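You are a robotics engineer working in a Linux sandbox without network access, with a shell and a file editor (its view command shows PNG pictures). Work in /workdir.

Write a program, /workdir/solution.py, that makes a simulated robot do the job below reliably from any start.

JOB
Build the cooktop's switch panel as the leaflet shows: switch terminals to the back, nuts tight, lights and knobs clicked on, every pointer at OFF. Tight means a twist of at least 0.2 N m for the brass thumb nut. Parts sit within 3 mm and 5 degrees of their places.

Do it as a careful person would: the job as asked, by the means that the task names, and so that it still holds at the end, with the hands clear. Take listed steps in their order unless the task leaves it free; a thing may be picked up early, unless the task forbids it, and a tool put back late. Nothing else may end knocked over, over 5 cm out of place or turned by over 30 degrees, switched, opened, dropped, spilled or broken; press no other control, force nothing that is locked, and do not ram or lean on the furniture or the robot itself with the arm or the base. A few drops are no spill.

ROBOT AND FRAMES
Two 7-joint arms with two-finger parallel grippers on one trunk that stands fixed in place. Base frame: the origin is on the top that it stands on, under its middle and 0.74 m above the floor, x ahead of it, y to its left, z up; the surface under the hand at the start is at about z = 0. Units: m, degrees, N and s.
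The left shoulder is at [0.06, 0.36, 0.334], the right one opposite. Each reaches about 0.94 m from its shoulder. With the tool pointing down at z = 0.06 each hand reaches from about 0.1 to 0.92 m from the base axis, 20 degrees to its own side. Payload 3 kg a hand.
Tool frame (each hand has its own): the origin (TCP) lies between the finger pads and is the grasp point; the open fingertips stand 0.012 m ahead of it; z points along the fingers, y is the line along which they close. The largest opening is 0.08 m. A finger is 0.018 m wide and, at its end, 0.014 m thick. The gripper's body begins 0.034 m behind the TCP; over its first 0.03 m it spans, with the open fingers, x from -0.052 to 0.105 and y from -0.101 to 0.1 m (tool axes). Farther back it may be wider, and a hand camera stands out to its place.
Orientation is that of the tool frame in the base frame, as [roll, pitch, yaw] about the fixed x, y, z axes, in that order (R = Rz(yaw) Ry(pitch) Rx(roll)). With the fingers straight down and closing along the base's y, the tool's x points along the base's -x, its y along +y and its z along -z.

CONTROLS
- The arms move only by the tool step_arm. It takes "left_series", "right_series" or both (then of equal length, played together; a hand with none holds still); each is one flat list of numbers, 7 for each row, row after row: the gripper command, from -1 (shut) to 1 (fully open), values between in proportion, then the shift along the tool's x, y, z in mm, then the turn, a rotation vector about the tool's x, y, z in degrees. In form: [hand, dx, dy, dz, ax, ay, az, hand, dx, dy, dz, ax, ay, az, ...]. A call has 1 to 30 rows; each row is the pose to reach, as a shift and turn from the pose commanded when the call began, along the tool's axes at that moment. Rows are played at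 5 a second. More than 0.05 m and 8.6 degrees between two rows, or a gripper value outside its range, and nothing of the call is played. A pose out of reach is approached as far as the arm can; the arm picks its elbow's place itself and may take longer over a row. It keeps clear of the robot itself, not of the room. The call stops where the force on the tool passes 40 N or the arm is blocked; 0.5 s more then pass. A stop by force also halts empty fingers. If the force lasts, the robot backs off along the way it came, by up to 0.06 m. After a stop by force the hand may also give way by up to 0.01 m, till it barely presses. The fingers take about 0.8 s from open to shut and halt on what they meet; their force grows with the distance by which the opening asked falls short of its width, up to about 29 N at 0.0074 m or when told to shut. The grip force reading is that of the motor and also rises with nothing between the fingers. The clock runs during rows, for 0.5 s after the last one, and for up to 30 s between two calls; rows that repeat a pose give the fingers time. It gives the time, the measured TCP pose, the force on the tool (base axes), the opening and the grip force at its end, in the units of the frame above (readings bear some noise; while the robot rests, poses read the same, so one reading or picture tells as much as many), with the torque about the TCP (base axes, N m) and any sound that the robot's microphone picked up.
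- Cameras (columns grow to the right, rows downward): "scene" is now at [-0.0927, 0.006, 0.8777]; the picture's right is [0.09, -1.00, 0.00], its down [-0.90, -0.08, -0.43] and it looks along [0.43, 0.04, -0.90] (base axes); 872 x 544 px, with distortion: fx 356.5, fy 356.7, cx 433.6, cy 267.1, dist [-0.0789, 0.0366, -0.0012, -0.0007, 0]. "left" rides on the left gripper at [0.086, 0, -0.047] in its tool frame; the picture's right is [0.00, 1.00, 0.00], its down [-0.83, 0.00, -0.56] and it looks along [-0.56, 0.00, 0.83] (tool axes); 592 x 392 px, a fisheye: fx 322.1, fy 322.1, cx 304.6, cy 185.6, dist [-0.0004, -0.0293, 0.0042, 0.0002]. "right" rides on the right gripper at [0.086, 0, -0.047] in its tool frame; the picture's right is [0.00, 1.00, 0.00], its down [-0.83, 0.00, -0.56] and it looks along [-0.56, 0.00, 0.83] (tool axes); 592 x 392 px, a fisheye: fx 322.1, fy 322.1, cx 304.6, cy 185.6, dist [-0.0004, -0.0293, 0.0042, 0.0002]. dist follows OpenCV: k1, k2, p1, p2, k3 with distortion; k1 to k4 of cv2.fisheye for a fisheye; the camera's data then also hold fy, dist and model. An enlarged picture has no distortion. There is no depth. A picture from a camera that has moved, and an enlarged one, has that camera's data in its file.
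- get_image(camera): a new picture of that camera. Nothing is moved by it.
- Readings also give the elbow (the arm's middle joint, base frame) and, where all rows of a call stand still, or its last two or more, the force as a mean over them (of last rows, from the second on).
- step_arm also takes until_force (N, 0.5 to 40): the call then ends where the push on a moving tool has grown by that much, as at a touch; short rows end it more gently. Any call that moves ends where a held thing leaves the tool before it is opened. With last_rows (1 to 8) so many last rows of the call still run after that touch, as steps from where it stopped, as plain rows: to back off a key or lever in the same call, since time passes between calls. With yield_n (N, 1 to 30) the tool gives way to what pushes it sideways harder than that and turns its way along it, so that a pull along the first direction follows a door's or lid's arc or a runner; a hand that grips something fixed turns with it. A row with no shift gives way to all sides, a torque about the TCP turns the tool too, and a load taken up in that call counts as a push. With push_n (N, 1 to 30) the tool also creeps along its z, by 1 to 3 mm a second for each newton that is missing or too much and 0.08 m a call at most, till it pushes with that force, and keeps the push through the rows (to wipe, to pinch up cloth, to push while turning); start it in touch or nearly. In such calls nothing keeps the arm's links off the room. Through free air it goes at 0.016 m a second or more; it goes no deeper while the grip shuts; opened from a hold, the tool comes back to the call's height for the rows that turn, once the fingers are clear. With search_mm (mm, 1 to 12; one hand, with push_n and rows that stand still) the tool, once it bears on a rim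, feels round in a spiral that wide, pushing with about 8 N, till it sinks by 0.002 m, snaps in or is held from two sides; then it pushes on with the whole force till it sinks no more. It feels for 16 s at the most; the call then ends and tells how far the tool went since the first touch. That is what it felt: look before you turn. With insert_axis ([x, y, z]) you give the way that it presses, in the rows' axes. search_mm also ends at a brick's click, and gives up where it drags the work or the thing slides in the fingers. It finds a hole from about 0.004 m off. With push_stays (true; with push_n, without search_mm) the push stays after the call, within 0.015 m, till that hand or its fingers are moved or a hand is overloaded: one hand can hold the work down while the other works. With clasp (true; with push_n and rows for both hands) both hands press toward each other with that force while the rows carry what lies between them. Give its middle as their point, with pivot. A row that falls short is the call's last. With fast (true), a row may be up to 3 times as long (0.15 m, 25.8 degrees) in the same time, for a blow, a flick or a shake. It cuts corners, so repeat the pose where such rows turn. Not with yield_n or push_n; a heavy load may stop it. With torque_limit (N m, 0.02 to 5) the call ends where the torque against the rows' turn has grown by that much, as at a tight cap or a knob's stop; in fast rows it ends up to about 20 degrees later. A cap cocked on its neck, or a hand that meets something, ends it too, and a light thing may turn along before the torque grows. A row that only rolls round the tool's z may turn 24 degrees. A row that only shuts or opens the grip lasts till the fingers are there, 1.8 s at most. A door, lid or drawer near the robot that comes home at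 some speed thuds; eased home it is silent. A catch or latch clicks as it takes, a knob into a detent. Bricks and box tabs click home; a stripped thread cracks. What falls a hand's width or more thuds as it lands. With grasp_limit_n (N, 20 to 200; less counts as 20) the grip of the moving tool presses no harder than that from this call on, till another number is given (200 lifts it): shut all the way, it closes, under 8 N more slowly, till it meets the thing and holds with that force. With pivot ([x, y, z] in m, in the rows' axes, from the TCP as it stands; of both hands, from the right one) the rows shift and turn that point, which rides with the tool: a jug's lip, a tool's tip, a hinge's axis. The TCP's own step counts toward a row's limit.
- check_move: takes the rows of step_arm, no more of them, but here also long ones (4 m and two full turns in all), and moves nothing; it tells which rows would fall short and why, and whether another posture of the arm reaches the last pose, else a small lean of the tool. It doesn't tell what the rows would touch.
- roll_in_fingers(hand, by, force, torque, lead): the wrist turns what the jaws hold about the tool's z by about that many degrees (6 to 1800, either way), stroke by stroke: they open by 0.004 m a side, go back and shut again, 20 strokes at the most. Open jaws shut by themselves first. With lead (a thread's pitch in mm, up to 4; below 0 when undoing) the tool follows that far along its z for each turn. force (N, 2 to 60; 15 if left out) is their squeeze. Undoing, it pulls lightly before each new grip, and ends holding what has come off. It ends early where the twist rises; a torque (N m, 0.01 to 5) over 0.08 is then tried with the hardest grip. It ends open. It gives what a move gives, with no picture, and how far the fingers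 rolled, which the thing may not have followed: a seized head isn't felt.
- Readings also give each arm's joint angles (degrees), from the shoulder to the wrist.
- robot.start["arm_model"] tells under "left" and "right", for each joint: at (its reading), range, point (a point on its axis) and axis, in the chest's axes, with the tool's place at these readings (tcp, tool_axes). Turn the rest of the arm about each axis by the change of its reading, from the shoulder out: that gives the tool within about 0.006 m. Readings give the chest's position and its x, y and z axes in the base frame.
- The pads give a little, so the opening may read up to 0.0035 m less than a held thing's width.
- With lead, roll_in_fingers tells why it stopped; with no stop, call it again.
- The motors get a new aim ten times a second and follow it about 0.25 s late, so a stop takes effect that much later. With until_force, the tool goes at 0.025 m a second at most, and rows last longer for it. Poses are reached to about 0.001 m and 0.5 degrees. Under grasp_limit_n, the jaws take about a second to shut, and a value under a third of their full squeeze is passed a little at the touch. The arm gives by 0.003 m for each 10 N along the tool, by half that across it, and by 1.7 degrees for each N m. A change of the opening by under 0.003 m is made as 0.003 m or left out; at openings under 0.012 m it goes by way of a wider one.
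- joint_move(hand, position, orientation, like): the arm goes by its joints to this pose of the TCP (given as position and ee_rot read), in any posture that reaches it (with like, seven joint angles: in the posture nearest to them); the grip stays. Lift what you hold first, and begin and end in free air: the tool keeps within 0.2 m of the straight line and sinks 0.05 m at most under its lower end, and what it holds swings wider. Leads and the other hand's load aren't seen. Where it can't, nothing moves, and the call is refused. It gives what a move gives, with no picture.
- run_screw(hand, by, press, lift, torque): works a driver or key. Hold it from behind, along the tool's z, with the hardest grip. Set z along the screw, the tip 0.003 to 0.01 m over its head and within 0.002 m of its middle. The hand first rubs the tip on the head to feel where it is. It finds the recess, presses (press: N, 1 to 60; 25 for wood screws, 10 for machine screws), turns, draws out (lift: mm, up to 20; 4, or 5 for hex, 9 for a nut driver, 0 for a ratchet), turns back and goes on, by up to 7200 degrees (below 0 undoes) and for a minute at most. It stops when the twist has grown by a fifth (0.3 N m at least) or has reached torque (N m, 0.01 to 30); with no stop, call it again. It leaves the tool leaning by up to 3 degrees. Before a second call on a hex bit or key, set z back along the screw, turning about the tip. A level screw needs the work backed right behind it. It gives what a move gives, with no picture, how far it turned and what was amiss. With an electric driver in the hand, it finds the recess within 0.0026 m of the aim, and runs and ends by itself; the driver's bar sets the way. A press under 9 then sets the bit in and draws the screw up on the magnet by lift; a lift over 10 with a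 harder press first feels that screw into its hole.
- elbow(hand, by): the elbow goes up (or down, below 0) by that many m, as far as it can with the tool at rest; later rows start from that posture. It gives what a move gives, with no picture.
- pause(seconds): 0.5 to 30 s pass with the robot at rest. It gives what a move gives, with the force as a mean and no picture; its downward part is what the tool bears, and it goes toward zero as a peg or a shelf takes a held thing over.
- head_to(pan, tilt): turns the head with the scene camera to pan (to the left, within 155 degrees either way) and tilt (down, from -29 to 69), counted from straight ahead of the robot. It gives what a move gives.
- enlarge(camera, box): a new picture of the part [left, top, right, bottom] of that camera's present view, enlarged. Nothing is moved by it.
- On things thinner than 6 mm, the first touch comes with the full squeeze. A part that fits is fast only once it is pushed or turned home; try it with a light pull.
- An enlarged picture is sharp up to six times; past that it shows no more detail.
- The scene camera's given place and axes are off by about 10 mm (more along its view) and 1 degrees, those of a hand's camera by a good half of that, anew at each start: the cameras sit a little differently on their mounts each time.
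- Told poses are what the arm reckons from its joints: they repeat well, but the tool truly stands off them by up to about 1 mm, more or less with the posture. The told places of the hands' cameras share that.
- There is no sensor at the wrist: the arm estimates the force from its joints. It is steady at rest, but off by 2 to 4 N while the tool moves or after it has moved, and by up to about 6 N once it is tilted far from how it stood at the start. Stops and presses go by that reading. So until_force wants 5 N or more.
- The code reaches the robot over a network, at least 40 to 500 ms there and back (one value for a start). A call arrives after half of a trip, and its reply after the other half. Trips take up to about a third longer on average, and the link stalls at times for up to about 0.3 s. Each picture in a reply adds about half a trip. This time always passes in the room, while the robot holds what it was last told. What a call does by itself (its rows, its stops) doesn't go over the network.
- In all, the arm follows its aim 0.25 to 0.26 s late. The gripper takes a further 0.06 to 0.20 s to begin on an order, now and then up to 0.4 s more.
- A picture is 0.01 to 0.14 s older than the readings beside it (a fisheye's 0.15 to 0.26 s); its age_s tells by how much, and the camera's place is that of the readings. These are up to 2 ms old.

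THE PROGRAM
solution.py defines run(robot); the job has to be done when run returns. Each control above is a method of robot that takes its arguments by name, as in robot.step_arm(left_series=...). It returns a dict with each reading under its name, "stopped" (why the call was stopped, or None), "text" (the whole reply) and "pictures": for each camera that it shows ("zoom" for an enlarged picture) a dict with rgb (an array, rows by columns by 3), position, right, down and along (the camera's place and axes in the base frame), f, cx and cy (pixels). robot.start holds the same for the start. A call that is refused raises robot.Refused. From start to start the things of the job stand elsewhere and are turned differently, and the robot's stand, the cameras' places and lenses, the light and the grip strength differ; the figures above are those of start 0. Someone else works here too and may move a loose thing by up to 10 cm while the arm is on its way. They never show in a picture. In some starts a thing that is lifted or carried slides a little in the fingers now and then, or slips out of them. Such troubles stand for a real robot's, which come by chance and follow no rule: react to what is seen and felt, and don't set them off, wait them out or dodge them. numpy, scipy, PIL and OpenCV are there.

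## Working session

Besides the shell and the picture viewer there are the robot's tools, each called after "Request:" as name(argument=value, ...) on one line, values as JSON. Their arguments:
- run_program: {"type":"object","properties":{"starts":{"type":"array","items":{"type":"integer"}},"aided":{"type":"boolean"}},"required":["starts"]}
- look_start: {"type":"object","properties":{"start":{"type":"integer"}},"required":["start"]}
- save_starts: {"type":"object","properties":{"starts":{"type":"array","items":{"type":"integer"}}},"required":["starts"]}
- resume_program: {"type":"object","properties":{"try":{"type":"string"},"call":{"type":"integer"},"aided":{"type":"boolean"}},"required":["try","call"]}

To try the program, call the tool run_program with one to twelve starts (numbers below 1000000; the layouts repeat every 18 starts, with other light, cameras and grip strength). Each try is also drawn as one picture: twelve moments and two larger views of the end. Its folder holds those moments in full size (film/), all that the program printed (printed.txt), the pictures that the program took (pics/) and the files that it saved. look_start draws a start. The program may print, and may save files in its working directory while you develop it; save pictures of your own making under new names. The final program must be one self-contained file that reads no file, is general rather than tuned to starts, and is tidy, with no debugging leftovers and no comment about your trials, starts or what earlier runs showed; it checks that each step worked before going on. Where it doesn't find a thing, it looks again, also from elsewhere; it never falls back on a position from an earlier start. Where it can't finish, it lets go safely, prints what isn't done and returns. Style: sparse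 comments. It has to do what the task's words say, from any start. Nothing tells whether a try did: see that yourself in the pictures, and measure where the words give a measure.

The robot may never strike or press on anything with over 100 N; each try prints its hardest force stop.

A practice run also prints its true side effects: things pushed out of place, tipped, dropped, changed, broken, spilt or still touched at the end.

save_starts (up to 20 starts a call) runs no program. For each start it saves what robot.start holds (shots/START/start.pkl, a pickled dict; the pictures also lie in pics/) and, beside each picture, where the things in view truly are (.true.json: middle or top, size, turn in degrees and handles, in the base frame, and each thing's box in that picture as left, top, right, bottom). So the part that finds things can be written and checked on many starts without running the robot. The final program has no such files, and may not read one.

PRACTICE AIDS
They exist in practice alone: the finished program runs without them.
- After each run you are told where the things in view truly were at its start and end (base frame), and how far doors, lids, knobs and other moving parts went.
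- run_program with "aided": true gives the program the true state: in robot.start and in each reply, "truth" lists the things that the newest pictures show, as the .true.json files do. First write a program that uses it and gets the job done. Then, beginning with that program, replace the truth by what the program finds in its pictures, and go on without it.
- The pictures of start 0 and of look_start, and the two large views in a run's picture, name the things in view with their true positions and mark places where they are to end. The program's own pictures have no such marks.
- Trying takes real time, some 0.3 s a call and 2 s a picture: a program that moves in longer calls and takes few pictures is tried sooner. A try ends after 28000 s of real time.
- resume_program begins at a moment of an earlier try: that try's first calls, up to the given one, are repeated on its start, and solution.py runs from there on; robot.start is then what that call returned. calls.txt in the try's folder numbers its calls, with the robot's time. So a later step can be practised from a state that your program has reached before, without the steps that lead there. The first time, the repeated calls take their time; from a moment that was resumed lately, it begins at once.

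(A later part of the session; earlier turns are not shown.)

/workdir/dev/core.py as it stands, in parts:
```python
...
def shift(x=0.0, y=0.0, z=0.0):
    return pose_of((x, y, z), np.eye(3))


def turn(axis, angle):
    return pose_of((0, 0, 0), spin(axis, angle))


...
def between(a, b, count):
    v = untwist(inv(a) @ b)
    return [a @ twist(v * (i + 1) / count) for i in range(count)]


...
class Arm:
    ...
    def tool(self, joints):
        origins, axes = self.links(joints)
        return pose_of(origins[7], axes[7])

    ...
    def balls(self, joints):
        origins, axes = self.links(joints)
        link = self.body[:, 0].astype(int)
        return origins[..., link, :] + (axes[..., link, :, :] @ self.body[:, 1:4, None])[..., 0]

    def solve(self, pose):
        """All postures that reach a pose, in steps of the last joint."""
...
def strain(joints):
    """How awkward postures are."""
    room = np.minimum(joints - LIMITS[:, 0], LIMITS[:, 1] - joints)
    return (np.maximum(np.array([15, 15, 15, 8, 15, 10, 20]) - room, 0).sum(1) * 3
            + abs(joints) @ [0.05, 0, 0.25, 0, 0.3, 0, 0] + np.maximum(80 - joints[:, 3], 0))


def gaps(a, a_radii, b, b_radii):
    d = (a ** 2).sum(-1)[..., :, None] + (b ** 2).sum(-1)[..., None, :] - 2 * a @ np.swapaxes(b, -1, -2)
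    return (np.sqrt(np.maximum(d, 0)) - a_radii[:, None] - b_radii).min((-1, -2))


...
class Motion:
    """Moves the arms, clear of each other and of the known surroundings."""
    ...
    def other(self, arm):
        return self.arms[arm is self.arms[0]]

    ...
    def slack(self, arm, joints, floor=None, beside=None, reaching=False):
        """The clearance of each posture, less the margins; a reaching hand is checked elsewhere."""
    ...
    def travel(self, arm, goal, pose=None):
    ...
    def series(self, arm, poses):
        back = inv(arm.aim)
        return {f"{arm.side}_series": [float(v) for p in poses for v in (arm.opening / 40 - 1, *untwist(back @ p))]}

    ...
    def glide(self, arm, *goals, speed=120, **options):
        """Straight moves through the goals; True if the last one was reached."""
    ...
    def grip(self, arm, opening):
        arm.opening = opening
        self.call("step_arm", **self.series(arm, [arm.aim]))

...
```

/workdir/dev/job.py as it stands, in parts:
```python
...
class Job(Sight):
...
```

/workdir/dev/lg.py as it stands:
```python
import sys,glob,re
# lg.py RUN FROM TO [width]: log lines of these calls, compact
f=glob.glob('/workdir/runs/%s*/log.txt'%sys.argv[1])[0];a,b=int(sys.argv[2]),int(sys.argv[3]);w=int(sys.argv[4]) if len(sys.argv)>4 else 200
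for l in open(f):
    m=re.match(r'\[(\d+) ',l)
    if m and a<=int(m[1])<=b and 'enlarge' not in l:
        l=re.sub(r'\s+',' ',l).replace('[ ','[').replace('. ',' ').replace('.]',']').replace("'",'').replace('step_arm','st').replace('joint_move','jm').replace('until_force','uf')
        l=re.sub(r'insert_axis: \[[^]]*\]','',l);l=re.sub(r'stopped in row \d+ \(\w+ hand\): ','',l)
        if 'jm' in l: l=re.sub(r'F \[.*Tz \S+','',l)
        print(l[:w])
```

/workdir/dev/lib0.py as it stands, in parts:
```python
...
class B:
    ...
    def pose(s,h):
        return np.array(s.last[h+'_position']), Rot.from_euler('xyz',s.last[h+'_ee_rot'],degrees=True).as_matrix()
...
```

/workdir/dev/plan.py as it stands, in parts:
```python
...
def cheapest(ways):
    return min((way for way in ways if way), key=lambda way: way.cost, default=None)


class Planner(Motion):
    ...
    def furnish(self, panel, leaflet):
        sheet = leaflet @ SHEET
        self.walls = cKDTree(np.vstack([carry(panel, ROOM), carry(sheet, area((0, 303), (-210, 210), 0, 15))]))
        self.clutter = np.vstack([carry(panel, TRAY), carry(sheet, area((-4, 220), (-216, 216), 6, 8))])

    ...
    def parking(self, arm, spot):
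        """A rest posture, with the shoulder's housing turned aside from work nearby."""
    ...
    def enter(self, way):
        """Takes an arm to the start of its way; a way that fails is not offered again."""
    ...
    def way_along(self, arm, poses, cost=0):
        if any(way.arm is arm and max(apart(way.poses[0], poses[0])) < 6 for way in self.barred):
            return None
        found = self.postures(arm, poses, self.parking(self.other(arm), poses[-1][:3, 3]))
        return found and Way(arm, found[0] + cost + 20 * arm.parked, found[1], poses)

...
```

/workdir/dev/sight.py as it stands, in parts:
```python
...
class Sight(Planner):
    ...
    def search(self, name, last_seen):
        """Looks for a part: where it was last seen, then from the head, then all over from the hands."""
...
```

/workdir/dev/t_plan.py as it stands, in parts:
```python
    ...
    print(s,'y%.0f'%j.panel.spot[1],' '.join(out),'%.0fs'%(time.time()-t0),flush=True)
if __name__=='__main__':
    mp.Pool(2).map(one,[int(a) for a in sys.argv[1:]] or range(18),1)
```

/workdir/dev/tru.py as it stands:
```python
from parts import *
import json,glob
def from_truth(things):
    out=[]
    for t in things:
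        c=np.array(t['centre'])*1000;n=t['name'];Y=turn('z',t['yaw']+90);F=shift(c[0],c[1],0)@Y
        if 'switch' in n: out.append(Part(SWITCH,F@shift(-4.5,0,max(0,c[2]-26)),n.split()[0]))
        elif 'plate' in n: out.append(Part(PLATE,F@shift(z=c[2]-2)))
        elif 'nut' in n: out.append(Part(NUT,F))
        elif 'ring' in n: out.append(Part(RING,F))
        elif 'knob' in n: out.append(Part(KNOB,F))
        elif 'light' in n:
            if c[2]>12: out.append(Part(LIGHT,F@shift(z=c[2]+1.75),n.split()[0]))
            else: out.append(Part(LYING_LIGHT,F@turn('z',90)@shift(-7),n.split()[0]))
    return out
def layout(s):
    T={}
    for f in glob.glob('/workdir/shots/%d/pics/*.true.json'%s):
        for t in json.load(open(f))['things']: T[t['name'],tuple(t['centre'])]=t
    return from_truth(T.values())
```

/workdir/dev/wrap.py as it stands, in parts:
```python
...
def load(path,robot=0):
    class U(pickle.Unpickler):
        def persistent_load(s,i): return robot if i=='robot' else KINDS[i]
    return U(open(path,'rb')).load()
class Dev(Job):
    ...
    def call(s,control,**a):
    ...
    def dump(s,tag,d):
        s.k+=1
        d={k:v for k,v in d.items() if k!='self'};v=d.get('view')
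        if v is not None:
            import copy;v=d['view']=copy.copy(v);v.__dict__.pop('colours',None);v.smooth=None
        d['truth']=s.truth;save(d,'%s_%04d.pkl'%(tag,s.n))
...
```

View /workdir/pics/t.png

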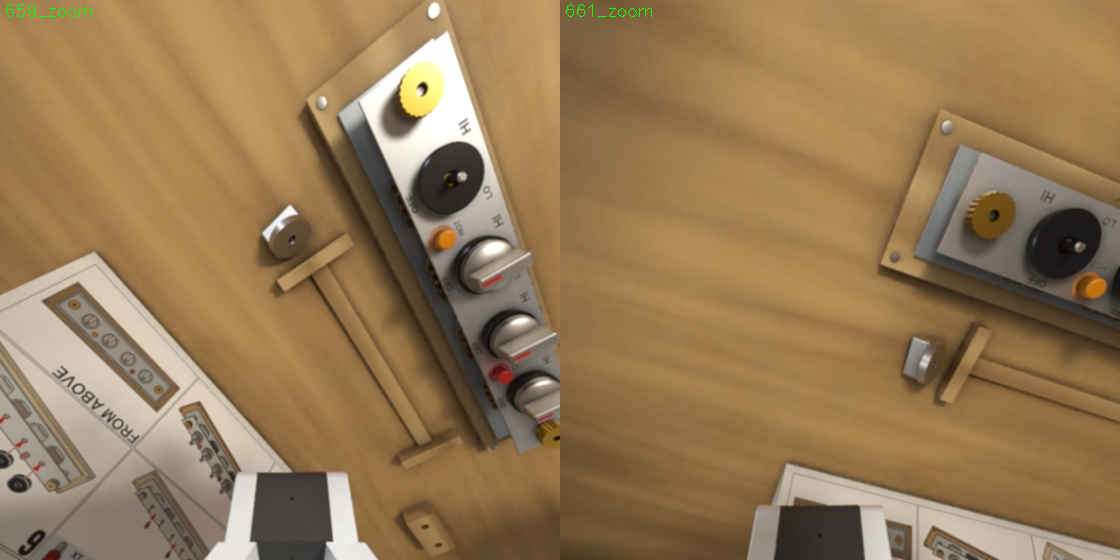

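```bash
cd /workdir; for r in 032_start1 032_start6 032_start2; do echo == $r; grep -E "roll_in|SEATED nut|TEXT.*roll" runs/$r/log.txt | sed -E 's/ +/ /g; s/"(left|right) joints allow[^"]*",//; s/F \[[^]]*\]//' | cut -c1-260 | head -16; done
```

```text
== 032_start1
[232 501s] roll_in_fingers r {'by': 1800, 'lead': 1, 'torque': 0.15} [303.1 286.9 64. ] gap 38.5  Tz 0.08 
[232 501s] TEXT ['fingers rolled: 920.0', 'strokes: 6']
[233 562s] roll_in_fingers r {'by': 1800, 'lead': 1, 'torque': 0.15} [303. 287.3 61.6] gap 38.5  Tz 0.09 
[233 562s] TEXT ['fingers rolled: 900.0', 'strokes: 6']
[234 597s] roll_in_fingers r {'by': 1800, 'lead': 1, 'torque': 0.15} [303.4 286.8 59.9] gap 38.5  Tz 0.06 the twist at the wrist rose to the torque asked for 
[234 597s] TEXT ['fingers rolled: 312.0', 'strokes: 4', 'stopped: the twist at the wrist rose to the torque asked for']
[253 622s] ## SEATED nut 0.85 [-0.16 -0.06 0. 0. 0. 0. ] true-est [-1.2 -0.8 -0.2] yaw 109.0
[275 722s] roll_in_fingers l {'by': 1800, 'lead': 1, 'torque': 0.15} [302.8 -16.9 63.1] gap 38.5  Tz 0.16 
[275 722s] TEXT ['fingers rolled: 1130.0', 'strokes: 7']
[276 784s] roll_in_fingers l {'by': 1800, 'lead': 1, 'torque': 0.15} [302.8 -16.9 62.7] gap 38.5  Tz 0.2 
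[276 784s] TEXT ['fingers rolled: 900.0', 'strokes: 6']
[277 808s] roll_in_fingers l {'by': 1800, 'lead': 1, 'torque': 0.15} [302.5 -17.1 62.3] gap 38.5  Tz 0.22 the twist at the wrist rose to the torque asked for 
[277 808s] TEXT ['fingers rolled: 111.0', 'strokes: 3', 'stopped: the twist at the wrist rose to the torque asked for']
[293 841s] roll_in_fingers l {'by': 1800, 'lead': 1, 'torque': 0.15} [302.6 -17.1 62. ] gap 39.4  Tz 0.1 the twist at the wrist rose to the torque asked for 
[293 841s] TEXT ['fingers rolled: 2.0', 'strokes: 2', 'stopped: the twist at the wrist rose to the torque asked for']
[312 867s] ## SEATED nut 0.86 [ 0.47 0.42 0. 0. 0. -0. ] true-est [ 0.5 0.4 -0.2] yaw -143.8
== 032_start6
[173 325s] roll_in_fingers r {'by': 1800, 'lead': 1, 'torque': 0.15} [303.2 87.4 63. ] gap 38.4  Tz 0.18 
[173 325s] TEXT ['fingers rolled: 980.0', 'strokes: 6']
[174 389s] roll_in_fingers r {'by': 1800, 'lead': 1, 'torque': 0.15} [303.4 86.8 61.1] gap 38.4  Tz 0.15 
[174 389s] TEXT ['fingers rolled: 900.0', 'strokes: 6']
[175 425s] roll_in_fingers r {'by': 1800, 'lead': 1, 'torque': 0.15} [303.1 86.8 59.6] gap 38.4  Tz 0.17 the twist at the wrist rose to the torque asked for 
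[175 425s] TEXT ['fingers rolled: 260.0', 'strokes: 4', 'stopped: the twist at the wrist rose to the torque asked for']
[187 438s] ## SEATED nut 0.82 [ 0.11 0.12 0. 0. 0. -0. ] true-est [-0.6 -0.7 -0.2] yaw 107.0
[217 547s] roll_in_fingers r {'by': 1800, 'lead': 1, 'torque': 0.15} [ 302.8 -217. 62.1] gap 39.1  Tz 0.15 
[217 547s] TEXT ['fingers rolled: 1100.0', 'strokes: 7']
[218 610s] roll_in_fingers r {'by': 1800, 'lead': 1, 'torque': 0.15} [ 303.3 -216.9 60.6] gap 39.0  Tz 0.04 
[218 610s] TEXT ['fingers rolled: 900.0', 'strokes: 6']
[219 635s] roll_in_fingers r {'by': 1800, 'lead': 1, 'torque': 0.15} [ 303.2 -216.8 60.1] gap 39.4  Tz 0.14 the twist at the wrist rose to the torque asked for 
[219 635s] TEXT ['fingers rolled: 141.0', 'strokes: 3', 'stopped: the twist at the wrist rose to the torque asked for']
[232 650s] ## SEATED nut 0.91 [ 0.3 -0.3 0. 0. 0. -0. ] true-est [-0.6 -0.7 -0.2] yaw -77.0
== 032_start2
[251 557s] roll_in_fingers r {'by': 1800, 'lead': 1, 'torque': 0.15} [ 303. -312.8 62.7] gap 39.1  Tz -0.02 
[251 557s] TEXT ['fingers rolled: 1020.0', 'strokes: 7']
[252 618s] roll_in_fingers r {'by': 1800, 'lead': 1, 'torque': 0.15} [ 302.9 -312.9 58.6] gap 39.1  Tz -0.08 
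[252 618s] TEXT ['fingers rolled: 900.0', 'strokes: 6']
[271 644s] ## SEATED nut 0.89 [-0.52 0.1 0. 0. 0. 0. ] true-est [-0.5 0.5 -0.2] yaw 155.1
[293 740s] roll_in_fingers r {'by': 1800, 'lead': 1, 'torque': 0.15} [ 303. -617.1 62.2] gap 38.2  Tz -0.09 
[293 740s] TEXT ['fingers rolled: 1060.0', 'strokes: 7']
[294 801s] roll_in_fingers r {'by': 1800, 'lead': 1, 'torque': 0.15} [ 302.8 -617.4 61. ] gap 38.2  Tz -0.08 
[294 801s] TEXT ['fingers rolled: 900.0', 'strokes: 6']
[295 860s] roll_in_fingers r {'by': 1800, 'lead': 1, 'torque': 0.15} [ 304.2 -617.3 60.7] gap 38.2  Tz 0.08 
[295 860s] TEXT ['fingers rolled: 900.0', 'strokes: 6']
[296 921s] roll_in_fingers r {'by': 1800, 'lead': 1, 'torque': 0.15} [ 303.7 -616.4 60.6] gap 38.2  Tz -0.03 
[296 921s] TEXT ['fingers rolled: 900.0', 'strokes: 6']
[297 982s] roll_in_fingers r {'by': 1800, 'lead': 1, 'torque': 0.15} [ 302.4 -617.1 60.9] gap 38.2  Tz -0.11 
[297 982s] TEXT ['fingers rolled: 900.0', 'strokes: 6']
[298 1044s] roll_in_fingers r {'by': 1800, 'lead': 1, 'torque': 0.15} [ 302.4 -617.1 62.1] gap 38.2  Tz -0.02 
```

```bash
cd /workdir; for a in "032_start1 234 252" "032_start1 277 311" "032_start6 175 186" "032_start6 219 231" "032_start2 252 270"; do python dev/lg.py $a 400 | grep -E " st " | sed -E 's/.*gap ([0-9.]+) F.* Tz (\S+).*/\1:\2/' | tr '\n' ' '; echo; done; sed -n 1,200p dev/mech.py | head -30
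```

```text
38.5:0.0 38.5:-0.03 24.2:0.16 24.2:0.22 24.2:0.21 24.2:0.18 24.2:0.2 24.4:0.18 24.4:0.26 24.6:0.22 24.6:0.21 24.6:0.01 24.6:0.12 37.6:0.04 32.6:0.05 32.6:0.06 79.6:0.09 
38.5:0.13 38.5:0.27 24.2:0.21 24.2:0.39 24.2:0.49 24.2:0.42 24.2:0.47 24.2:0.43 24.4:0.44 24.4:0.2 24.6:0.3 24.6:0.27 24.6:0.15 37.6:0.01 39.4:0.27 39.4:0.26 24.2:0.18 24.2:0.31 24.2:0.58 24.4:0.3 24.6:0.42 24.6:0.22 24.6:0.34 24.6:0.27 24.6:0.14 24.4:0.19 24.2:0.0 38.3:0.08 33.2:0.06 33.2:0.05 79.9:0.16 
38.4:0.17 38.4:0.15 24.1:0.21 24.1:0.33 24.1:0.42 24.1:0.53 38.2:0.17 33.1:0.16 33.1:-0.09 79.9:-0.05 
39.4:0.07 39.4:0.2 24.1:0.32 24.1:0.38 24.1:0.32 24.2:0.35 24.2:0.54 38.2:0.28 33.2:0.27 33.2:0.14 79.6:0.14 
39.1:-0.19 39.1:-0.14 25.1:-0.12 25.1:-0.01 25.1:-0.01 24.9:0.14 24.9:-0.06 24.9:-0.06 24.9:-0.02 24.9:0.03 24.9:-0.04 24.9:-0.01 24.9:-0.15 37.8:-0.1 32.9:-0.13 32.9:-0.2 80.0:-0.2 
from plan import *
from tru import *
import pickle, lib0
np.set_printoptions(precision=1,suppress=True,linewidth=200)
PAN={'left':shift(303.57,35.0),'right':shift(302.65,35.5)}
class Mech(Planner):
    def __init__(s,robot):
        super().__init__(robot);s.parts=layout(0);s.panel=Part(PANEL,shift(303.1,35.2));s.parts.append(s.panel);s.n=0;s.last=robot.start
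        s.walls=cKDTree(np.vstack([s.walls.data,carry(shift(550,58)@turn('y',29),lattice((0,0),(-210,210),(0,305),20))]))
        s.parts.append(Part(BLOCK,shift(463,315)));s.parts.append(Part(KNOB,shift(546,-226)@turn('z',8)))
    def call(s,control,**a):
        try: r=super().call(control,**a)
        except Trouble:
            if control=='joint_move':
                arm=s.arms[a['hand']=='right'];print('REFUSED',arm.side,arm.joints,np.array(a['like']),'other',s.other(arm).joints,s.slack(arm,np.linspace(arm.joints,a['like'],8),TRAVEL_FLOOR))
            raise
        if 'left_position' in r: s.last=r
        ex=[l for l in r['text'].split('\n') if l.strip() and not l.startswith(('left_','right_','left ','right ','chest','head','clock'))]
        h=a.get('hand') or ('left' if 'left_series' in a else 'right')
        if control not in('get_image','enlarge') and (control!='check_move' and ex or 'short' in r['text']):
            arm=s.arms[h=='right'];print('  ',control,h[0],arm.pose[:3,3],'F',arm.force,'gap',round(arm.gap,1),r.get('clock'),(' | '.join(ex) if control!='check_move' else r['text']).replace('; the commanded pose is now the measured one','').replace("; the commanded pose now lies on the row's line, as far along as the tool got",'')[:330])
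        return r
    def zoom(s,arm,name,X,rad):
        c=dict(s.robot.start['pictures'][arm.side]) if 'pictures' in s.robot.start and arm.side in s.robot.start['pictures'] else dict(pickle.load(open('/workdir/shots/0/start.pkl','rb'))['pictures'][arm.side])
        p,R=arm.pose[:3,3]/1000,arm.pose[:3,:3]
        c['position']=p+R@[.086,0,-.047];c['right']=R@[0,1,0];c['down']=R@[-.826,0,-.5635];c['along']=R@[-.5635,0,.826]
        u=lib0.project(c,(np.array(X)+np.vstack([np.eye(3),-np.eye(3)])*rad)/1000)
        box=[int(max(0,u[:,0].min())),int(max(0,u[:,1].min())),int(min(592,u[:,0].max())),int(min(392,u[:,1].max()))]
        r=s.robot.enlarge(camera=arm.side,box=box);p=r['pictures']['zoom']
        cv2.imwrite(name+'.png',p['rgb'][...,::-1]);pickle.dump((p,{k:v for k,v in s.last.items() if k!='pictures'},r.get('truth')),open(name+'.pkl','wb'));return r
```

```bash
cd /workdir; cat > solution.py <<'E'
import sys; sys.path.insert(0,'/workdir/dev')
from wrap import *
def run(robot):
    m=Motion(robot);arm=m.arms[1];arm.opening=arm.gap
    def yaw(tag,r=None):
        t=robot.get_image(camera='right').get('truth') or []
        t=[x for x in t if 'nut' in x['name'] and x['centre'][2]>.04]
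        print(tag,[(x['yaw'],x['centre'][2]) for x in t],arm.pose[:3,3].round(1),'Tz',arm.torque[2],r and (r.get('fingers rolled'),r['stopped'] and 'STOP'))
        return t
    t=yaw('start');print(t)
    for tq in (0.15,0.2,0.25,0.3):
        r=m.call('roll_in_fingers',hand='right',by=60,torque=tq);arm.aim=arm.pose;arm.opening=arm.gap;yaw('roll %.2f'%tq,r)
    print(list(r))
    for k in range(3):
        m.glide(arm,arm.aim@turn('z',-45));m.grip(arm,0);yaw('shut')
        r=m.call('step_arm',**m.series(arm,between(arm.aim,arm.aim@turn('z',45),9)),torque_limit=0.6);arm.aim=arm.pose;yaw('turned',r)
        m.grip(arm,38)
    for tq in (0.2,0.25,0.3,0.35):
        r=m.call('roll_in_fingers',hand='right',by=60,torque=tq);arm.aim=arm.pose;arm.opening=arm.gap;yaw('roll %.2f'%tq,r)
E
python dev/lg.py 032_start6 175 175 100
```

```text
[175 425s] roll_in_fingers r {by: 1800, lead: 1, torque: 0.15} [303.1 86.8 59.6] gap 38.4 F [-0.1 0.
[175 425s] TEXT [fingers rolled: 260.0, strokes: 4, stopped: the twist at the wrist rose to the torq
```

Request:
resume_program(try="032_start6", call=175, aided=true)

```text
start 6: the program ran to its end; ended at 555 s after 35 calls; force stops 0; side effects: none; picture: runs/033_start6/film.png
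truly, at the start (base frame, m): brown burner switch middle [0.195, 0.186, 0.026], turned -33.0 degrees; white burner switch middle [0.281, 0.309, 0.026], turned -124.0 degrees; brown burner switch middle [0.305, 0.238, 0.026], turned -92.0 degrees; white burner switch middle [0.393, 0.254, 0.026], turned -101.0 degrees; dial plate middle [0.413, -0.065, 0.018], turned -89.0 degrees; dial ring middle [0.075, -0.119, 0.005], turned 18.0 degrees; dial ring middle [0.127, -0.204, 0.005], turned 84.0 degrees; dial ring middle [0.379, -0.466, 0.005], turned -70.0 degrees; dial ring middle [0.514, -0.094, 0.005], turned 65.0 degrees; brass thumb nut middle [0.272, -0.526, 0.008], turned -151.0 degrees; brass thumb nut middle [0.345, -0.545, 0.008], turned -8.0 degrees; red pilot light middle [0.369, 0.163, 0.006], turned 171.0 degrees; orange pilot light middle [0.521, 0.122, 0.006], turned -4.0 degrees; burner knob middle [0.363, -0.325, 0.012], turned 177.0 degrees; burner knob middle [0.502, -0.425, 0.012], turned -167.0 degrees; burner knob middle [0.524, -0.279, 0.012], turned -120.0 degrees
truly, at the end (base frame, m): brown burner switch middle [0.308, 0.035, 0.041], turned -90.0 degrees; white burner switch middle [0.308, -0.164, 0.041], turned -90.0 degrees; brown burner switch middle [0.308, -0.097, 0.041], turned -90.0 degrees; white burner switch middle [0.307, -0.032, 0.041], turned -90.0 degrees; dial plate middle [0.303, -0.064, 0.043], turned -90.0 degrees; dial ring middle [0.075, -0.119, 0.005], turned 18.0 degrees; dial ring middle [0.127, -0.204, 0.005], turned 84.0 degrees; dial ring middle [0.379, -0.466, 0.005], turned -70.0 degrees; dial ring middle [0.514, -0.094, 0.005], turned 65.0 degrees; brass thumb nut middle [0.272, -0.526, 0.008], turned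 -151.0 degrees; brass thumb nut middle [0.303, 0.087, 0.052], turned 13.0 degrees; red pilot light middle [0.369, 0.163, 0.006], turned 171.0 degrees; orange pilot light middle [0.521, 0.122, 0.006], turned -4.0 degrees; burner knob middle [0.363, -0.325, 0.012], turned 177.0 degrees; burner knob middle [0.502, -0.425, 0.012], turned -167.0 degrees; burner knob middle [0.524, -0.279, 0.012], turned -120.0 degrees
start [(24.0, 0.052)] [302.9  86.6  59.8] Tz 0.17 None
[{'name': 'brass thumb nut', 'centre': [0.303, 0.087, 0.052], 'size': [0.026, 0.026, 0.015], 'yaw': 24.0, 'tilt': 0, 'foot_top_z': [0.044, 0.059]}]
roll 0.15 [(23.0, 0.052)] [303.   87.   59.7] Tz 0.14 (60.0, None)
roll 0.20 [(23.0, 0.052)] [302.9  86.8  59.7] Tz 0.09 (0.0, 'STOP')
roll 0.25 [(23.0, 0.052)] [303.   87.   59.7] Tz 0.11 (2.0, 'STOP')
roll 0.30 [(23.0, 0.052)] [303.   86.9  59.7] Tz 0.22 (60.0, None)
['stopped', 'text', 'clock', 'left_position', 'left_ee_rot', 'left_ft_force', 'left_mean force', 'left_torque', 'left_finger_gap', 'left_gripper_force', 'left_joint angles', 'left_elbow', 'right_position', 'right_ee_rot', 'right_ft_force', 'right_mean force', 'right_torque', 'right_finger_gap', 'right_gripper_force', 'right_joint angles', 'right_elbow', 'chest position', 'chest axes', 'head pan, tilt', 'fingers rolled', 'strokes', 'truth', 'pictures']
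shut [(23.0, 0.052)] [303.   86.9  59.7] Tz 0.2 None
turned [(15.0, 0.052)] [303.7  87.2  59.7] Tz 0.15 (None, None)
shut [(15.0, 0.052)] [303.3  87.3  59.7] Tz 0.33 None
turned [(14.0, 0.052)] [303.1  87.   59.8] Tz 0.12 (None, None)
shut [(14.0, 0.052)] [303.3  87.3  59.6] Tz 0.03 None
turned [(13.0, 0.052)] [303.5  87.2  59.7] Tz 0.26 (None, None)
roll 0.20 [(13.0, 0.052)] [302.6  87.   59.8] Tz 0.09 (47.0, 'STOP')
roll 0.25 [(13.0, 0.052)] [302.1  87.2  59.8] Tz 0.16 (60.0, None)
roll 0.30 [(13.0, 0.052)] [302.5  88.   60. ] Tz 0.17 (60.0, None)
roll 0.35 [(13.0, 0.052)] [302.7  88.7  60.3] Tz 0.07 (60.0, None)
```

```bash
cd /workdir
grep -h "check_move" runs/032*/log.txt | cut -c1-420 | head -5; grep -h REFUSED runs/032*/log.txt | sed -E 's/.*refused: //; s/\[.*//' | sort | uniq -c
```

```text
[151 283s] check_move left hand would fall short: row 1, 2 (row 1: the arm would meet the robot's body; short by 0.021 m and 0.0 degrees; another posture of the arm reaches the last pose)
[153 285s] check_move left hand would fall short: row 1 (row 1: the arm would meet the robot's body; short by 0.018 m and 0.0 degrees; another posture of the arm reaches the last pose)
[83 194s] check_move left hand would fall short: row 1, 2 (row 1: the arm would meet the robot's body; short by 0.012 m and 0.0 degrees; no clear posture reaches the last pose from here; it does with the tool turned by [-14.0, -5.0, 0.0] degrees about the base axes)
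[85 197s] check_move left hand would fall short: row 2 (row 2: the arm would meet the robot's body; short by 0.026 m and 0.0 degrees; no clear posture reaches the last pose from here; it does with the tool turned by [-14.0, -5.0, 4.0] degrees about the base axes)
[87 200s] check_move left hand would fall short: row 1, 2 (row 1: the arm would meet the robot's body; short by 0.012 m and 0.0 degrees; no clear posture reaches the last pose from here; it does with the tool turned by [-14.0, -5.0, 0.0] degrees about the base axes)
    217 it found no way there; nothing moved 
```

```bash
cd /workdir; cat > solution.py <<'E'
import sys; sys.path.insert(0,'/workdir/dev')
from wrap import *
def run(robot):
    m=Planner(robot);m.furnish(shift(304,35),shift(560,35));rng=np.random.default_rng(1);out=[]
    L,R=m.arms
    def probe(arm,centre,rs,angs,n):
        k=0
        while k<n:
            r,a=rng.uniform(*rs),np.radians(rng.uniform(*angs))
            p=np.r_[centre+r*np.array([np.cos(a),np.sin(a)]),rng.choice([14,14,24,45,105])]
            pose=shift(*p)@turn('z',rng.uniform(0,360))@DOWN@turn('y',rng.choice([0,0,0,-15,15,30,45]))
            J=arm.solve(pose)
            if not len(J): continue
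            s=m.slack(arm,J,reaching=True).max()
            if not -22<s<45: continue
            t=m.call('check_move',**m.series(arm,[pose]))['text'];k+=1
            out.append((arm.side,pose,arm.joints.copy(),m.other(arm).joints.copy(),t))
    def hover(arm,p):
        m.enter(cheapest(m.way_along(arm,[shift(*p)@turn('z',y)@DOWN]) for y in (0,30,-30)))
    hover(L,(330,-100,200))
    probe(L,R.shoulder[:2],(110,240),(-40,100),150)
    probe(L,np.zeros(2),(90,230),(-90,90),150)
    m.travel(R,m.parking(R,np.array([178,-280,0])))
    probe(L,R.shoulder[:2],(110,240),(10,60),100)
    hover(R,(330,-250,200))
    probe(R,R.shoulder[:2],(110,260),(-60,100),150)
    probe(R,np.zeros(2),(90,230),(-90,30),100)
    pickle.dump(out,open('probes.pkl','wb'))
E
```

```text
(no output)
```

Request:
run_program(starts=[0], aided=true)

```text
start 0: the program ran to its end; ended at 160 s after 659 calls; force stops 0; side effects: none; picture: runs/034_start0/film.png
truly, at the start (base frame, m): brown burner switch middle [0.207, 0.241, 0.026], turned -116.0 degrees; white burner switch middle [0.246, 0.351, 0.026], turned 112.0 degrees; brown burner switch middle [0.382, 0.298, 0.026], turned -73.0 degrees; white burner switch middle [0.397, 0.392, 0.026], turned -135.0 degrees; dial plate middle [0.408, 0.057, 0.018], turned -92.0 degrees; dial ring middle [0.226, -0.22, 0.005], turned -76.0 degrees; dial ring middle [0.263, -0.414, 0.005], turned 158.0 degrees; dial ring middle [0.15, -0.053, 0.005], turned -158.0 degrees; dial ring middle [0.385, -0.439, 0.005], turned -59.0 degrees; brass thumb nut middle [0.24, -0.295, 0.008], turned 20.0 degrees; brass thumb nut middle [0.336, -0.224, 0.008], turned 157.0 degrees; red pilot light middle [0.509, 0.352, 0.007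], turned -89.0 degrees; orange pilot light middle [0.504, 0.239, 0.006], turned 20.0 degrees; burner knob middle [0.448, -0.207, 0.012], turned -97.0 degrees; burner knob middle [0.391, -0.324, 0.012], turned -101.0 degrees; burner knob middle [0.486, -0.088, 0.012], turned 73.0 degrees
truly, at the end (base frame, m): brown burner switch middle [0.207, 0.241, 0.026], turned -116.0 degrees; white burner switch middle [0.246, 0.351, 0.026], turned 112.0 degrees; brown burner switch middle [0.382, 0.298, 0.026], turned -73.0 degrees; white burner switch middle [0.397, 0.392, 0.026], turned -135.0 degrees; dial plate middle [0.408, 0.057, 0.018], turned -92.0 degrees; dial ring middle [0.226, -0.22, 0.005], turned -76.0 degrees; dial ring middle [0.263, -0.414, 0.005], turned 158.0 degrees; dial ring middle [0.15, -0.053, 0.005], turned -158.0 degrees; dial ring middle [0.385, -0.439, 0.005], turned -59.0 degrees; brass thumb nut middle [0.24, -0.295, 0.008], turned 20.0 degrees; brass thumb nut middle [0.336, -0.224, 0.008], turned 157.0 degrees; red pilot light middle [0.509, 0.352, 0.007], turned -89.0 degrees; orange pilot light middle [0.504, 0.239, 0.006], turned 20.0 degrees; burner knob middle [0.448, -0.207, 0.012], turned -97.0 degrees; burner knob middle [0.391, -0.324, 0.012], turned -101.0 degrees; burner knob middle [0.486, -0.088, 0.012], turned 73.0 degrees
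```

```bash
cd /workdir; cat > dev/t_guard.py <<'E'
import sys,pickle,re,collections;sys.path.insert(0,'/workdir/dev')
from t_plan import *
np.set_printoptions(precision=1,suppress=True,linewidth=200)
P=pickle.load(open('/workdir/runs/034_start0/probes.pkl','rb'))
def cls(t): return 2 if 'fall short' not in t else 1 if 'another posture' in t else 0
if __name__=='__main__':
    print(collections.Counter(re.sub(r'[-\d.]+','#',p[4])[:200] for p in P).most_common(9))
    j=Job(R(0));rows=[]
    for side,pose,q,qo,t in P:
        arm=j.arms[side=='right'];o=j.other(arm);o.joints=qo
        J=arm.solve(pose);at=arm.balls(J);link,rad=arm.body[:,0],arm.body[:,4]
        inner,outer,mov=link<=2,link>=5,link>=2
        g=np.array([gaps(at[:,outer],rad[outer],at[:,inner],rad[inner]),gaps(at[:,mov],rad[mov],o.balls(qo),o.body[:,4]),gaps(at[:,mov],rad[mov],POLE[:,1:4],POLE[:,4])])
        k=(g-np.array([[18],[18],[12]])).min(0).argmax();rows.append((*g[:,k],cls(t)))
    rows=np.array(rows)
    for i,n in enumerate(('own','other','pole')):
        s=rows[rows[:,:3].argmin(1)==i];print(n,len(s))
        for lo in range(-10,70,5):
            b=s[(s[:,i]>=lo)&(s[:,i]<lo+5)]
            if len(b): print('  ',lo,np.bincount(b[:,3].astype(int),minlength=3),end='')
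        print()
E
python dev/t_guard.py
```

```text
[('every row is in reach', 249), ("left hand would fall short: row # (row #: the arm would meet the robot's body; short by # m and # degrees; no clear posture reaches the last pose from here; it does with the tool turned by [#, #, #] d", 85), ("left hand would fall short: row # (row #: the arm would meet the robot's body; short by # m and # degrees; another posture of the arm reaches the last pose)", 60), ('right hand would fall short: row # (row #: joint #, # at its end (# is at the shoulder); short by # m and # degrees; another posture of the arm reaches the last pose)', 60), ("right hand would fall short: row # (row #: the arm would meet the robot's body; short by # m and # degrees; another posture of the arm reaches the last pose)", 39), ("right hand would fall short: row # (row #: the arm would meet the robot's body; short by # m and # degrees; no clear posture reaches the last pose from here; it does with the tool turned by [#, #, #] ", 37), ('right hand would fall short: row # (row #: joint #, # at its end (# is at the shoulder); short by # m and # degrees; no clear posture reaches the last pose from here; it does with the tool turned by [', 34), ('left hand would fall short: row # (row #: the arm would meet the other arm; short by # m and # degrees; no clear posture reaches the last pose from here; it does with the tool turned by [#, #, #] degr', 22), ('right hand would fall short: row # (row #: joint # at its end (# is at the shoulder); short by # m and # degrees; another posture of the arm reaches the last pose)', 18)]
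own 156
   -5 [12  0  0]   0 [13  0  1]   5 [16  0  1]   10 [11  3  1]   15 [8 4 0]   20 [6 7 0]   25 [4 6 1]   30 [0 5 5]   35 [0 9 3]   40 [0 9 1]   45 [0 6 2]   50 [0 6 3]   55 [0 0 5]   60 [0 4 0]
other 240
   -5 [16  0  0]   0 [21  2  3]   5 [19  0  3]   10 [16  1  3]   15 [16  2  4]   20 [5 3 9]   25 [ 6  1 15]   30 [ 2  4 13]   35 [2 3 8]   40 [ 0  5 11]   45 [ 0  4 10]   50 [ 0  7 12]   55 [0 2 5]   60 [0 1 3]   65 [0 0 1]
pole 254
   -10 [10  5  2]   -5 [4 5 8]   0 [6 7 8]   5 [ 4  8 21]   10 [ 3  7 13]   15 [1 8 5]   20 [ 3 13  5]   25 [ 0  8 13]   30 [ 1 12  6]   35 [1 8 7]   40 [ 1  8 13]   45 [0 3 6]   50 [0 5 8]   55 [0 2 2]
```

```bash
cd /workdir; cat > dev/t_guard2.py <<'E'
from t_guard import *
from scipy.optimize import minimize
j=Job(R(0))
B=BODY
def group(b):
    l=int(b[0])
    if l==0: return 0 if b[1]==0 else 1
    if l<7: return l+1
    return 8 if b[3]==-122 else 9 if b[3]==-68 else 10 if b[3]==-57 else 12 if b[3]==0 else 11
G=np.array([group(b) for b in B]);PG=np.array([13]*30+[14]*2+[15]*5)
names='base baseback l1 l2 l3 l4 l5 l6 flange body back cam finger pole foot bracket'.split()
D=[];Y=[]
for side,pose,q,qo,t in P:
    arm=j.arms[side=='right'];o=j.other(arm)
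    J=arm.solve(pose);J=J[np.argsort(strain(J))[:60:2]];J=np.vstack([J]*30)[:30]
    at=arm.balls(J);ob=o.balls(qo);d=np.full((30,16,16,2),999.)
    for a in range(6,13):
        A=at[:,G==a];ra=B[G==a,4]
        for b in range(4):
            d[:,a,b,0]=gaps(A,ra,at[:,G==b],B[G==b,4]);d[:,a,b,1]=gaps(A,ra,ob[G==b],B[G==b,4])
        for b in range(13,16): d[:,a,b,0]=gaps(A,ra,POLE[PG==b,1:4],POLE[PG==b,4])
    D.append(d[:,6:13][:,:,[0,1,2,3,13,14,15]]);Y.append(cls(t)>0)
D=np.array(D,np.float32);Y=np.array(Y)
def gap(v): return (D-v[:7,None,None]-v[7:14,None]-np.array([0,v[14]])).min((2,3,4)).max(1)
def loss(v): 
    g=gap(v.astype(np.float32));return np.logaddexp(0,-np.where(Y,g,-g)/3).sum()+0.002*((v-v0)**2).sum()
v0=np.r_[[0]*7,[22]*4,[5]*3,0.];rng=np.random.default_rng(0);v=v0.copy();L=loss(v)
for i in range(2500):
    w=v+rng.normal(0,rng.choice([1,4,10]),15)*(rng.random(15)<0.2);l=loss(w)
    if l<L: v,L=w,l
print(loss(v0),L,dict(zip(names[6:13]+names[:4]+names[13:]+['other'],v.round())))
g=gap(v)
for lo in range(-25,30,5): print(lo,np.bincount(Y[(g>=lo)&(g<lo+5)].astype(int),minlength=2),end=' ')
E
cd dev; time python t_guard2.py
```

```text
316.5466126631332 157.21415567514782 {'l5': np.float64(-7.0), 'l6': np.float64(9.0), 'flange': np.float64(8.0), 'body': np.float64(8.0), 'back': np.float64(-14.0), 'cam': np.float64(9.0), 'finger': np.float64(6.0), 'base': np.float64(20.0), 'baseback': np.float64(6.0), 'l1': np.float64(-1.0), 'l2': np.float64(9.0), 'pole': np.float64(-5.0), 'foot': np.float64(2.0), 'bracket': np.float64(-22.0), 'other': np.float64(-2.0)}
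-25 [29  0] -20 [32  0] -15 [39  1] -10 [31  4] -5 [30 22] 0 [12 41] 5 [ 4 51] 10 [ 4 39] 15 [ 4 51] 20 [ 1 49] 25 [ 0 48] 
real	0m37.405s
user	0m32.741s
sys	0m4.669s
```

```bash
cd /workdir; cat > dev/t_guard3.py <<'E'
from t_guard import *
j=Job(R(0));B=BODY
def group(b):
    l=int(b[0])
    if l==0: return 0 if b[1]==0 else 1
    if l<7: return l+1
    return 8 if b[3]==-122 else 9 if b[3]==-68 else 10 if b[3]==-57 else 12 if b[3]==0 else 11
G=np.array([group(b) for b in B]);names='base baseback l1 l2 l3 l4 l5 l6 flange body back cam finger'.split()
ex=np.array([20,6,0,9,8,8,0,8,8,8,-12,8,8])[G]
def worst(a,ra,ga,b,rb,gb):
    d=norm(a[:,None]-b,axis=2)-ra[:,None]-rb;i,k=np.unravel_index(d.argmin(),d.shape);return '%4.0f %s/%s'%(d.min(),names[ga[i]],gb[k] if isinstance(gb[k],str) else names[gb[k]]),d.min()
seen=set();acc=[]
for f in sorted(glob.glob('/workdir/runs/032*/log.txt')):
    cur={s:np.array(pickle.load(open('/workdir/shots/0/start.pkl','rb'))[n+'_joint angles']) for s,n in(('l','left'),('r','right'))}
    for l in open(f):
        m=re.search(r'joint_move (\w) .*J\[(.*)\]',l)
        def ev(s,q):
            arm=j.arms[s=='r'];o=j.other(arm);at=arm.balls(q);ob=o.balls(cur['l' if s=='r' else 'r']);L=B[:,0];r=B[:,4]+ex
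            return [worst(at[L>=5],r[L>=5],G[L>=5],at[L<=2],r[L<=2],G[L<=2]),worst(at[L>=2],r[L>=2],G[L>=2],ob,r,G),worst(at[L>=2],B[L>=2,4],G[L>=2],POLE[:,1:4],POLE[:,4],['pole']*30+['foot']*2+['brk']*5)]
        if m: cur[m[1]]=np.array(m[2].split(),float);acc.append([e[1] for e in ev(m[1],cur[m[1]])]);continue
        m=re.search(r'REFUSED.*moved \[(.*?)\] \[(.*?)\]',l)
        if m:
            p,q=np.array(m[1].split(),float),np.array(m[2].split(),float);s='lr'[int(norm(j.arms[1].tool(q)[:3,3]-p)<20)]
            key=(f,s,tuple((q/12).round()))
            if key not in seen and abs(q-cur[s]).max()<25: seen.add(key);print(f[-14:-8],s,p.round(),q,*[e[0] for e in ev(s,q)],sep=' | ')
print(np.sort(acc,0)[:12].T)
E
cd dev; python t_guard3.py | cut -c1-170
```

```text
start1 | l | [304. 234. 117.] | [ -95.   48.   99.  172.  -74.   50. -106.] |   35 l6/l1 |  438 body/base |  227 back/brk
start1 | l | [352. 260. 128.] | [ -95.   42.  103.  167.  -73.   52. -106.] |   63 l6/l1 |  469 body/l2 |  269 l2/pole
start1 | l | [374. 270. 137.] | [ -95.   39.  105.  164.  -72.   53. -106.] |   79 l5/l2 |  473 l6/l2 |  269 l2/pole
start1 | l | [178. 506. 156.] | [  29.  -74.  -76.  170.  -64.  109. -157.] |   38 l6/l2 |  560 l2/l2 |  286 l2/pole
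start1 | l | [163. 486. 112.] | [  31.  -86.  -91.  172.  -77.  119. -156.] |   13 body/base |  560 l2/l2 |  286 l2/pole
start1 | l | [170. 502. 141.] | [  29.  -77.  -81.  171.  -68.  111. -157.] |   29 finger/base |  560 l2/l2 |  286 l2/pole
start1 | l | [ 22. -86. 236.] | [ -8.  17. 104. 136. -19.  60.  16.] |  139 l5/l2 |   70 l6/l2 |   19 cam/pole
start1 | l | [ 34. -82. 215.] | [ -1.  14.  94. 136. -13.  60.  17.] |  139 l5/l2 |   62 l6/l2 |   22 cam/pole
start2 | l | [ 270. -432.  281.] | [78. 58. -3. 39. -2. 75. 32.] |  212 l5/l2 |   34 cam/l2 |   42 l4/pole
start2 | l | [ 306. -366.  118.] | [ 86.  54. -17.  72.  -1.  52.  76.] |  214 l5/l2 |   18 cam/base |   25 l4/pole
start4 | l | [196. 400. 103.] | [   9.  -89. -110.  172.  -65.   96.   79.] |  -10 finger/base |  561 l2/l2 |  286 l2/pole
start4 | l | [182. 427. 105.] | [  11.  -82. -107.  167.  -56.   94.   73.] |   -3 finger/base |  561 l2/l2 |  286 l2/pole
start4 | l | [199. 423. 113.] | [  16.  -86. -108.  164.  -53.   96.   77.] |    6 finger/base |  561 l2/l2 |  286 l2/pole
start6 | l | [  78. -115.  103.] | [  85.   13.    3.  142.   -2.   25. -151.] |  128 l5/l2 |   56 cam/base |   29 l6/pole
start6 | l | [  99. -122.  103.] | [  78.   14.    7.  141.   -4.   25. -152.] |  130 l5/l2 |   61 cam/base |   50 l6/pole
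start6 | l | [  90. -119.  103.] | [  81.   14.    5.  141.   -3.   25. -167.] |  130 l5/l2 |   41 cam/base |   43 l6/pole
start6 | l | [  95. -110.  104.] | [  79.   12.    6.  143.   -3.   25. -139.] |  126 l5/l2 |   67 body/base |   47 l6/pole
start6 | l | [ 103. -107.  104.] | [  77.   12.    7.  143.   -4.   25. -133.] |  126 l5/l2 |   62 body/base |   54 l6/pole
start6 | l | [  91. -111.  104.] | [  79.   13.    7.  143.   -3.   25. -156.] |  126 l5/l2 |   63 cam/base |   40 l6/pole
start6 | l | [  97. -109.  104.] | [  76.   12.    8.  143.   -4.   25. -144.] |  126 l5/l2 |   72 body/base |   54 l6/pole
start6 | l | [ 101. -108.  104.] | [  75.   12.    9.  143.   -5.   25. -119.] |  126 l5/l2 |   53 body/base |   44 back/brk
start6 | l | [  78. -115.  103.] | [ 85.  13.   3. 142.  -2.  25.  59.] |  128 l5/l2 |   49 body/base |   29 cam/pole
start6 | l | [ 101. -112.  104.] | [  78.   13.    6.  142.   -4.   25. -138.] |  128 l5/l2 |   61 body/base |   55 l6/pole
start6 | l | [  92. -120.  113.] | [ 84.  12.   2. 142.  -2.  26.  41.] |  128 l5/l2 |   63 body/base |   26 cam/pole
start6 | l | [  90. -119.  112.] | [ 84.  12.   2. 142.  -3.  26.  43.] |  128 l5/l2 |   62 body/base |   26 cam/pole
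[[ 3.8  5.4 11.5 13.7 17.6 18.  20.8 24.4 25.5 32.  33.6 33.8]
 [26.5 36.7 38.2 40.7 42.1 42.3 43.3 43.4 47.3 47.8 48.2 48.4]
 [23.  23.1 35.  35.  36.1 36.9 38.2 38.4 40.7 42.2 42.7 43.1]]
```

```bash
cd /workdir/dev; cat >> t_guard3.py <<'E'
print('-----')
rows=[]
for f in sorted(glob.glob('/workdir/runs/03[02]*/log.txt')):
    cur={s:np.zeros(7) for s in 'lr'}
    for l in open(f):
        m=re.search(r'joint_move (\w) .*J\[(.*)\]',l);ok=1
        if m: s=m[1];q=cur[s]=np.array(m[2].split(),float)
        else:
            m=re.search(r'REFUSED.*moved \[(.*?)\] \[(.*?)\]',l);ok=0
            if not m: continue
            p,q=np.array(m[1].split(),float),np.array(m[2].split(),float);s='lr'[int(norm(j.arms[1].tool(q)[:3,3]-p)<20)]
            if abs(q-cur[s]).max()>25: continue
        at=j.arms[s=='r'].balls(q);d=norm(at-np.c_[0*at[:,:2],np.clip(at[:,2],0,334)],axis=1)-B[:,4];i=d.argmin()
        if d[i]<60: rows.append((round(d[i]/2)*2,ok,names[G[i]],round(at[i,2],-1)))
print(sorted(set((a,b,c,int(d)) for a,b,c,d in rows)))
E
python t_guard3.py | sed -n '/-----/,$p'
```

```text
-----
[(12, 0, 'cam', 290), (12, 0, 'cam', 300), (14, 0, 'cam', 290), (14, 0, 'cam', 310), (16, 0, 'cam', 290), (18, 1, 'cam', 290), (20, 1, 'cam', 290), (24, 0, 'l6', 310), (30, 1, 'l5', 310), (32, 0, 'l6', 320), (32, 1, 'body', 310), (34, 0, 'l6', 310), (34, 1, 'l5', 360), (36, 0, 'l6', 310), (36, 0, 'l6', 320), (36, 1, 'body', 300), (38, 0, 'l6', 310), (38, 0, 'l6', 320), (38, 0, 'l6', 330), (38, 1, 'l6', 330), (40, 0, 'l6', 320), (40, 0, 'l6', 330), (40, 1, 'cam', 300), (40, 1, 'l6', 330), (42, 0, 'l6', 310), (42, 1, 'cam', 280), (42, 1, 'cam', 300), (42, 1, 'l6', 330), (44, 0, 'l6', 310), (46, 0, 'l6', 310), (46, 0, 'l6', 320), (46, 0, 'l6', 330), (46, 1, 'l6', 320), (46, 1, 'l6', 330),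 (48, 0, 'l6', 310), (48, 1, 'l6', 310), (48, 1, 'l6', 340), (50, 0, 'l6', 310), (50, 1, 'l6', 310), (52, 1, 'l6', 310), (52, 1, 'l6', 320), (54, 1, 'l6', 310)]
```

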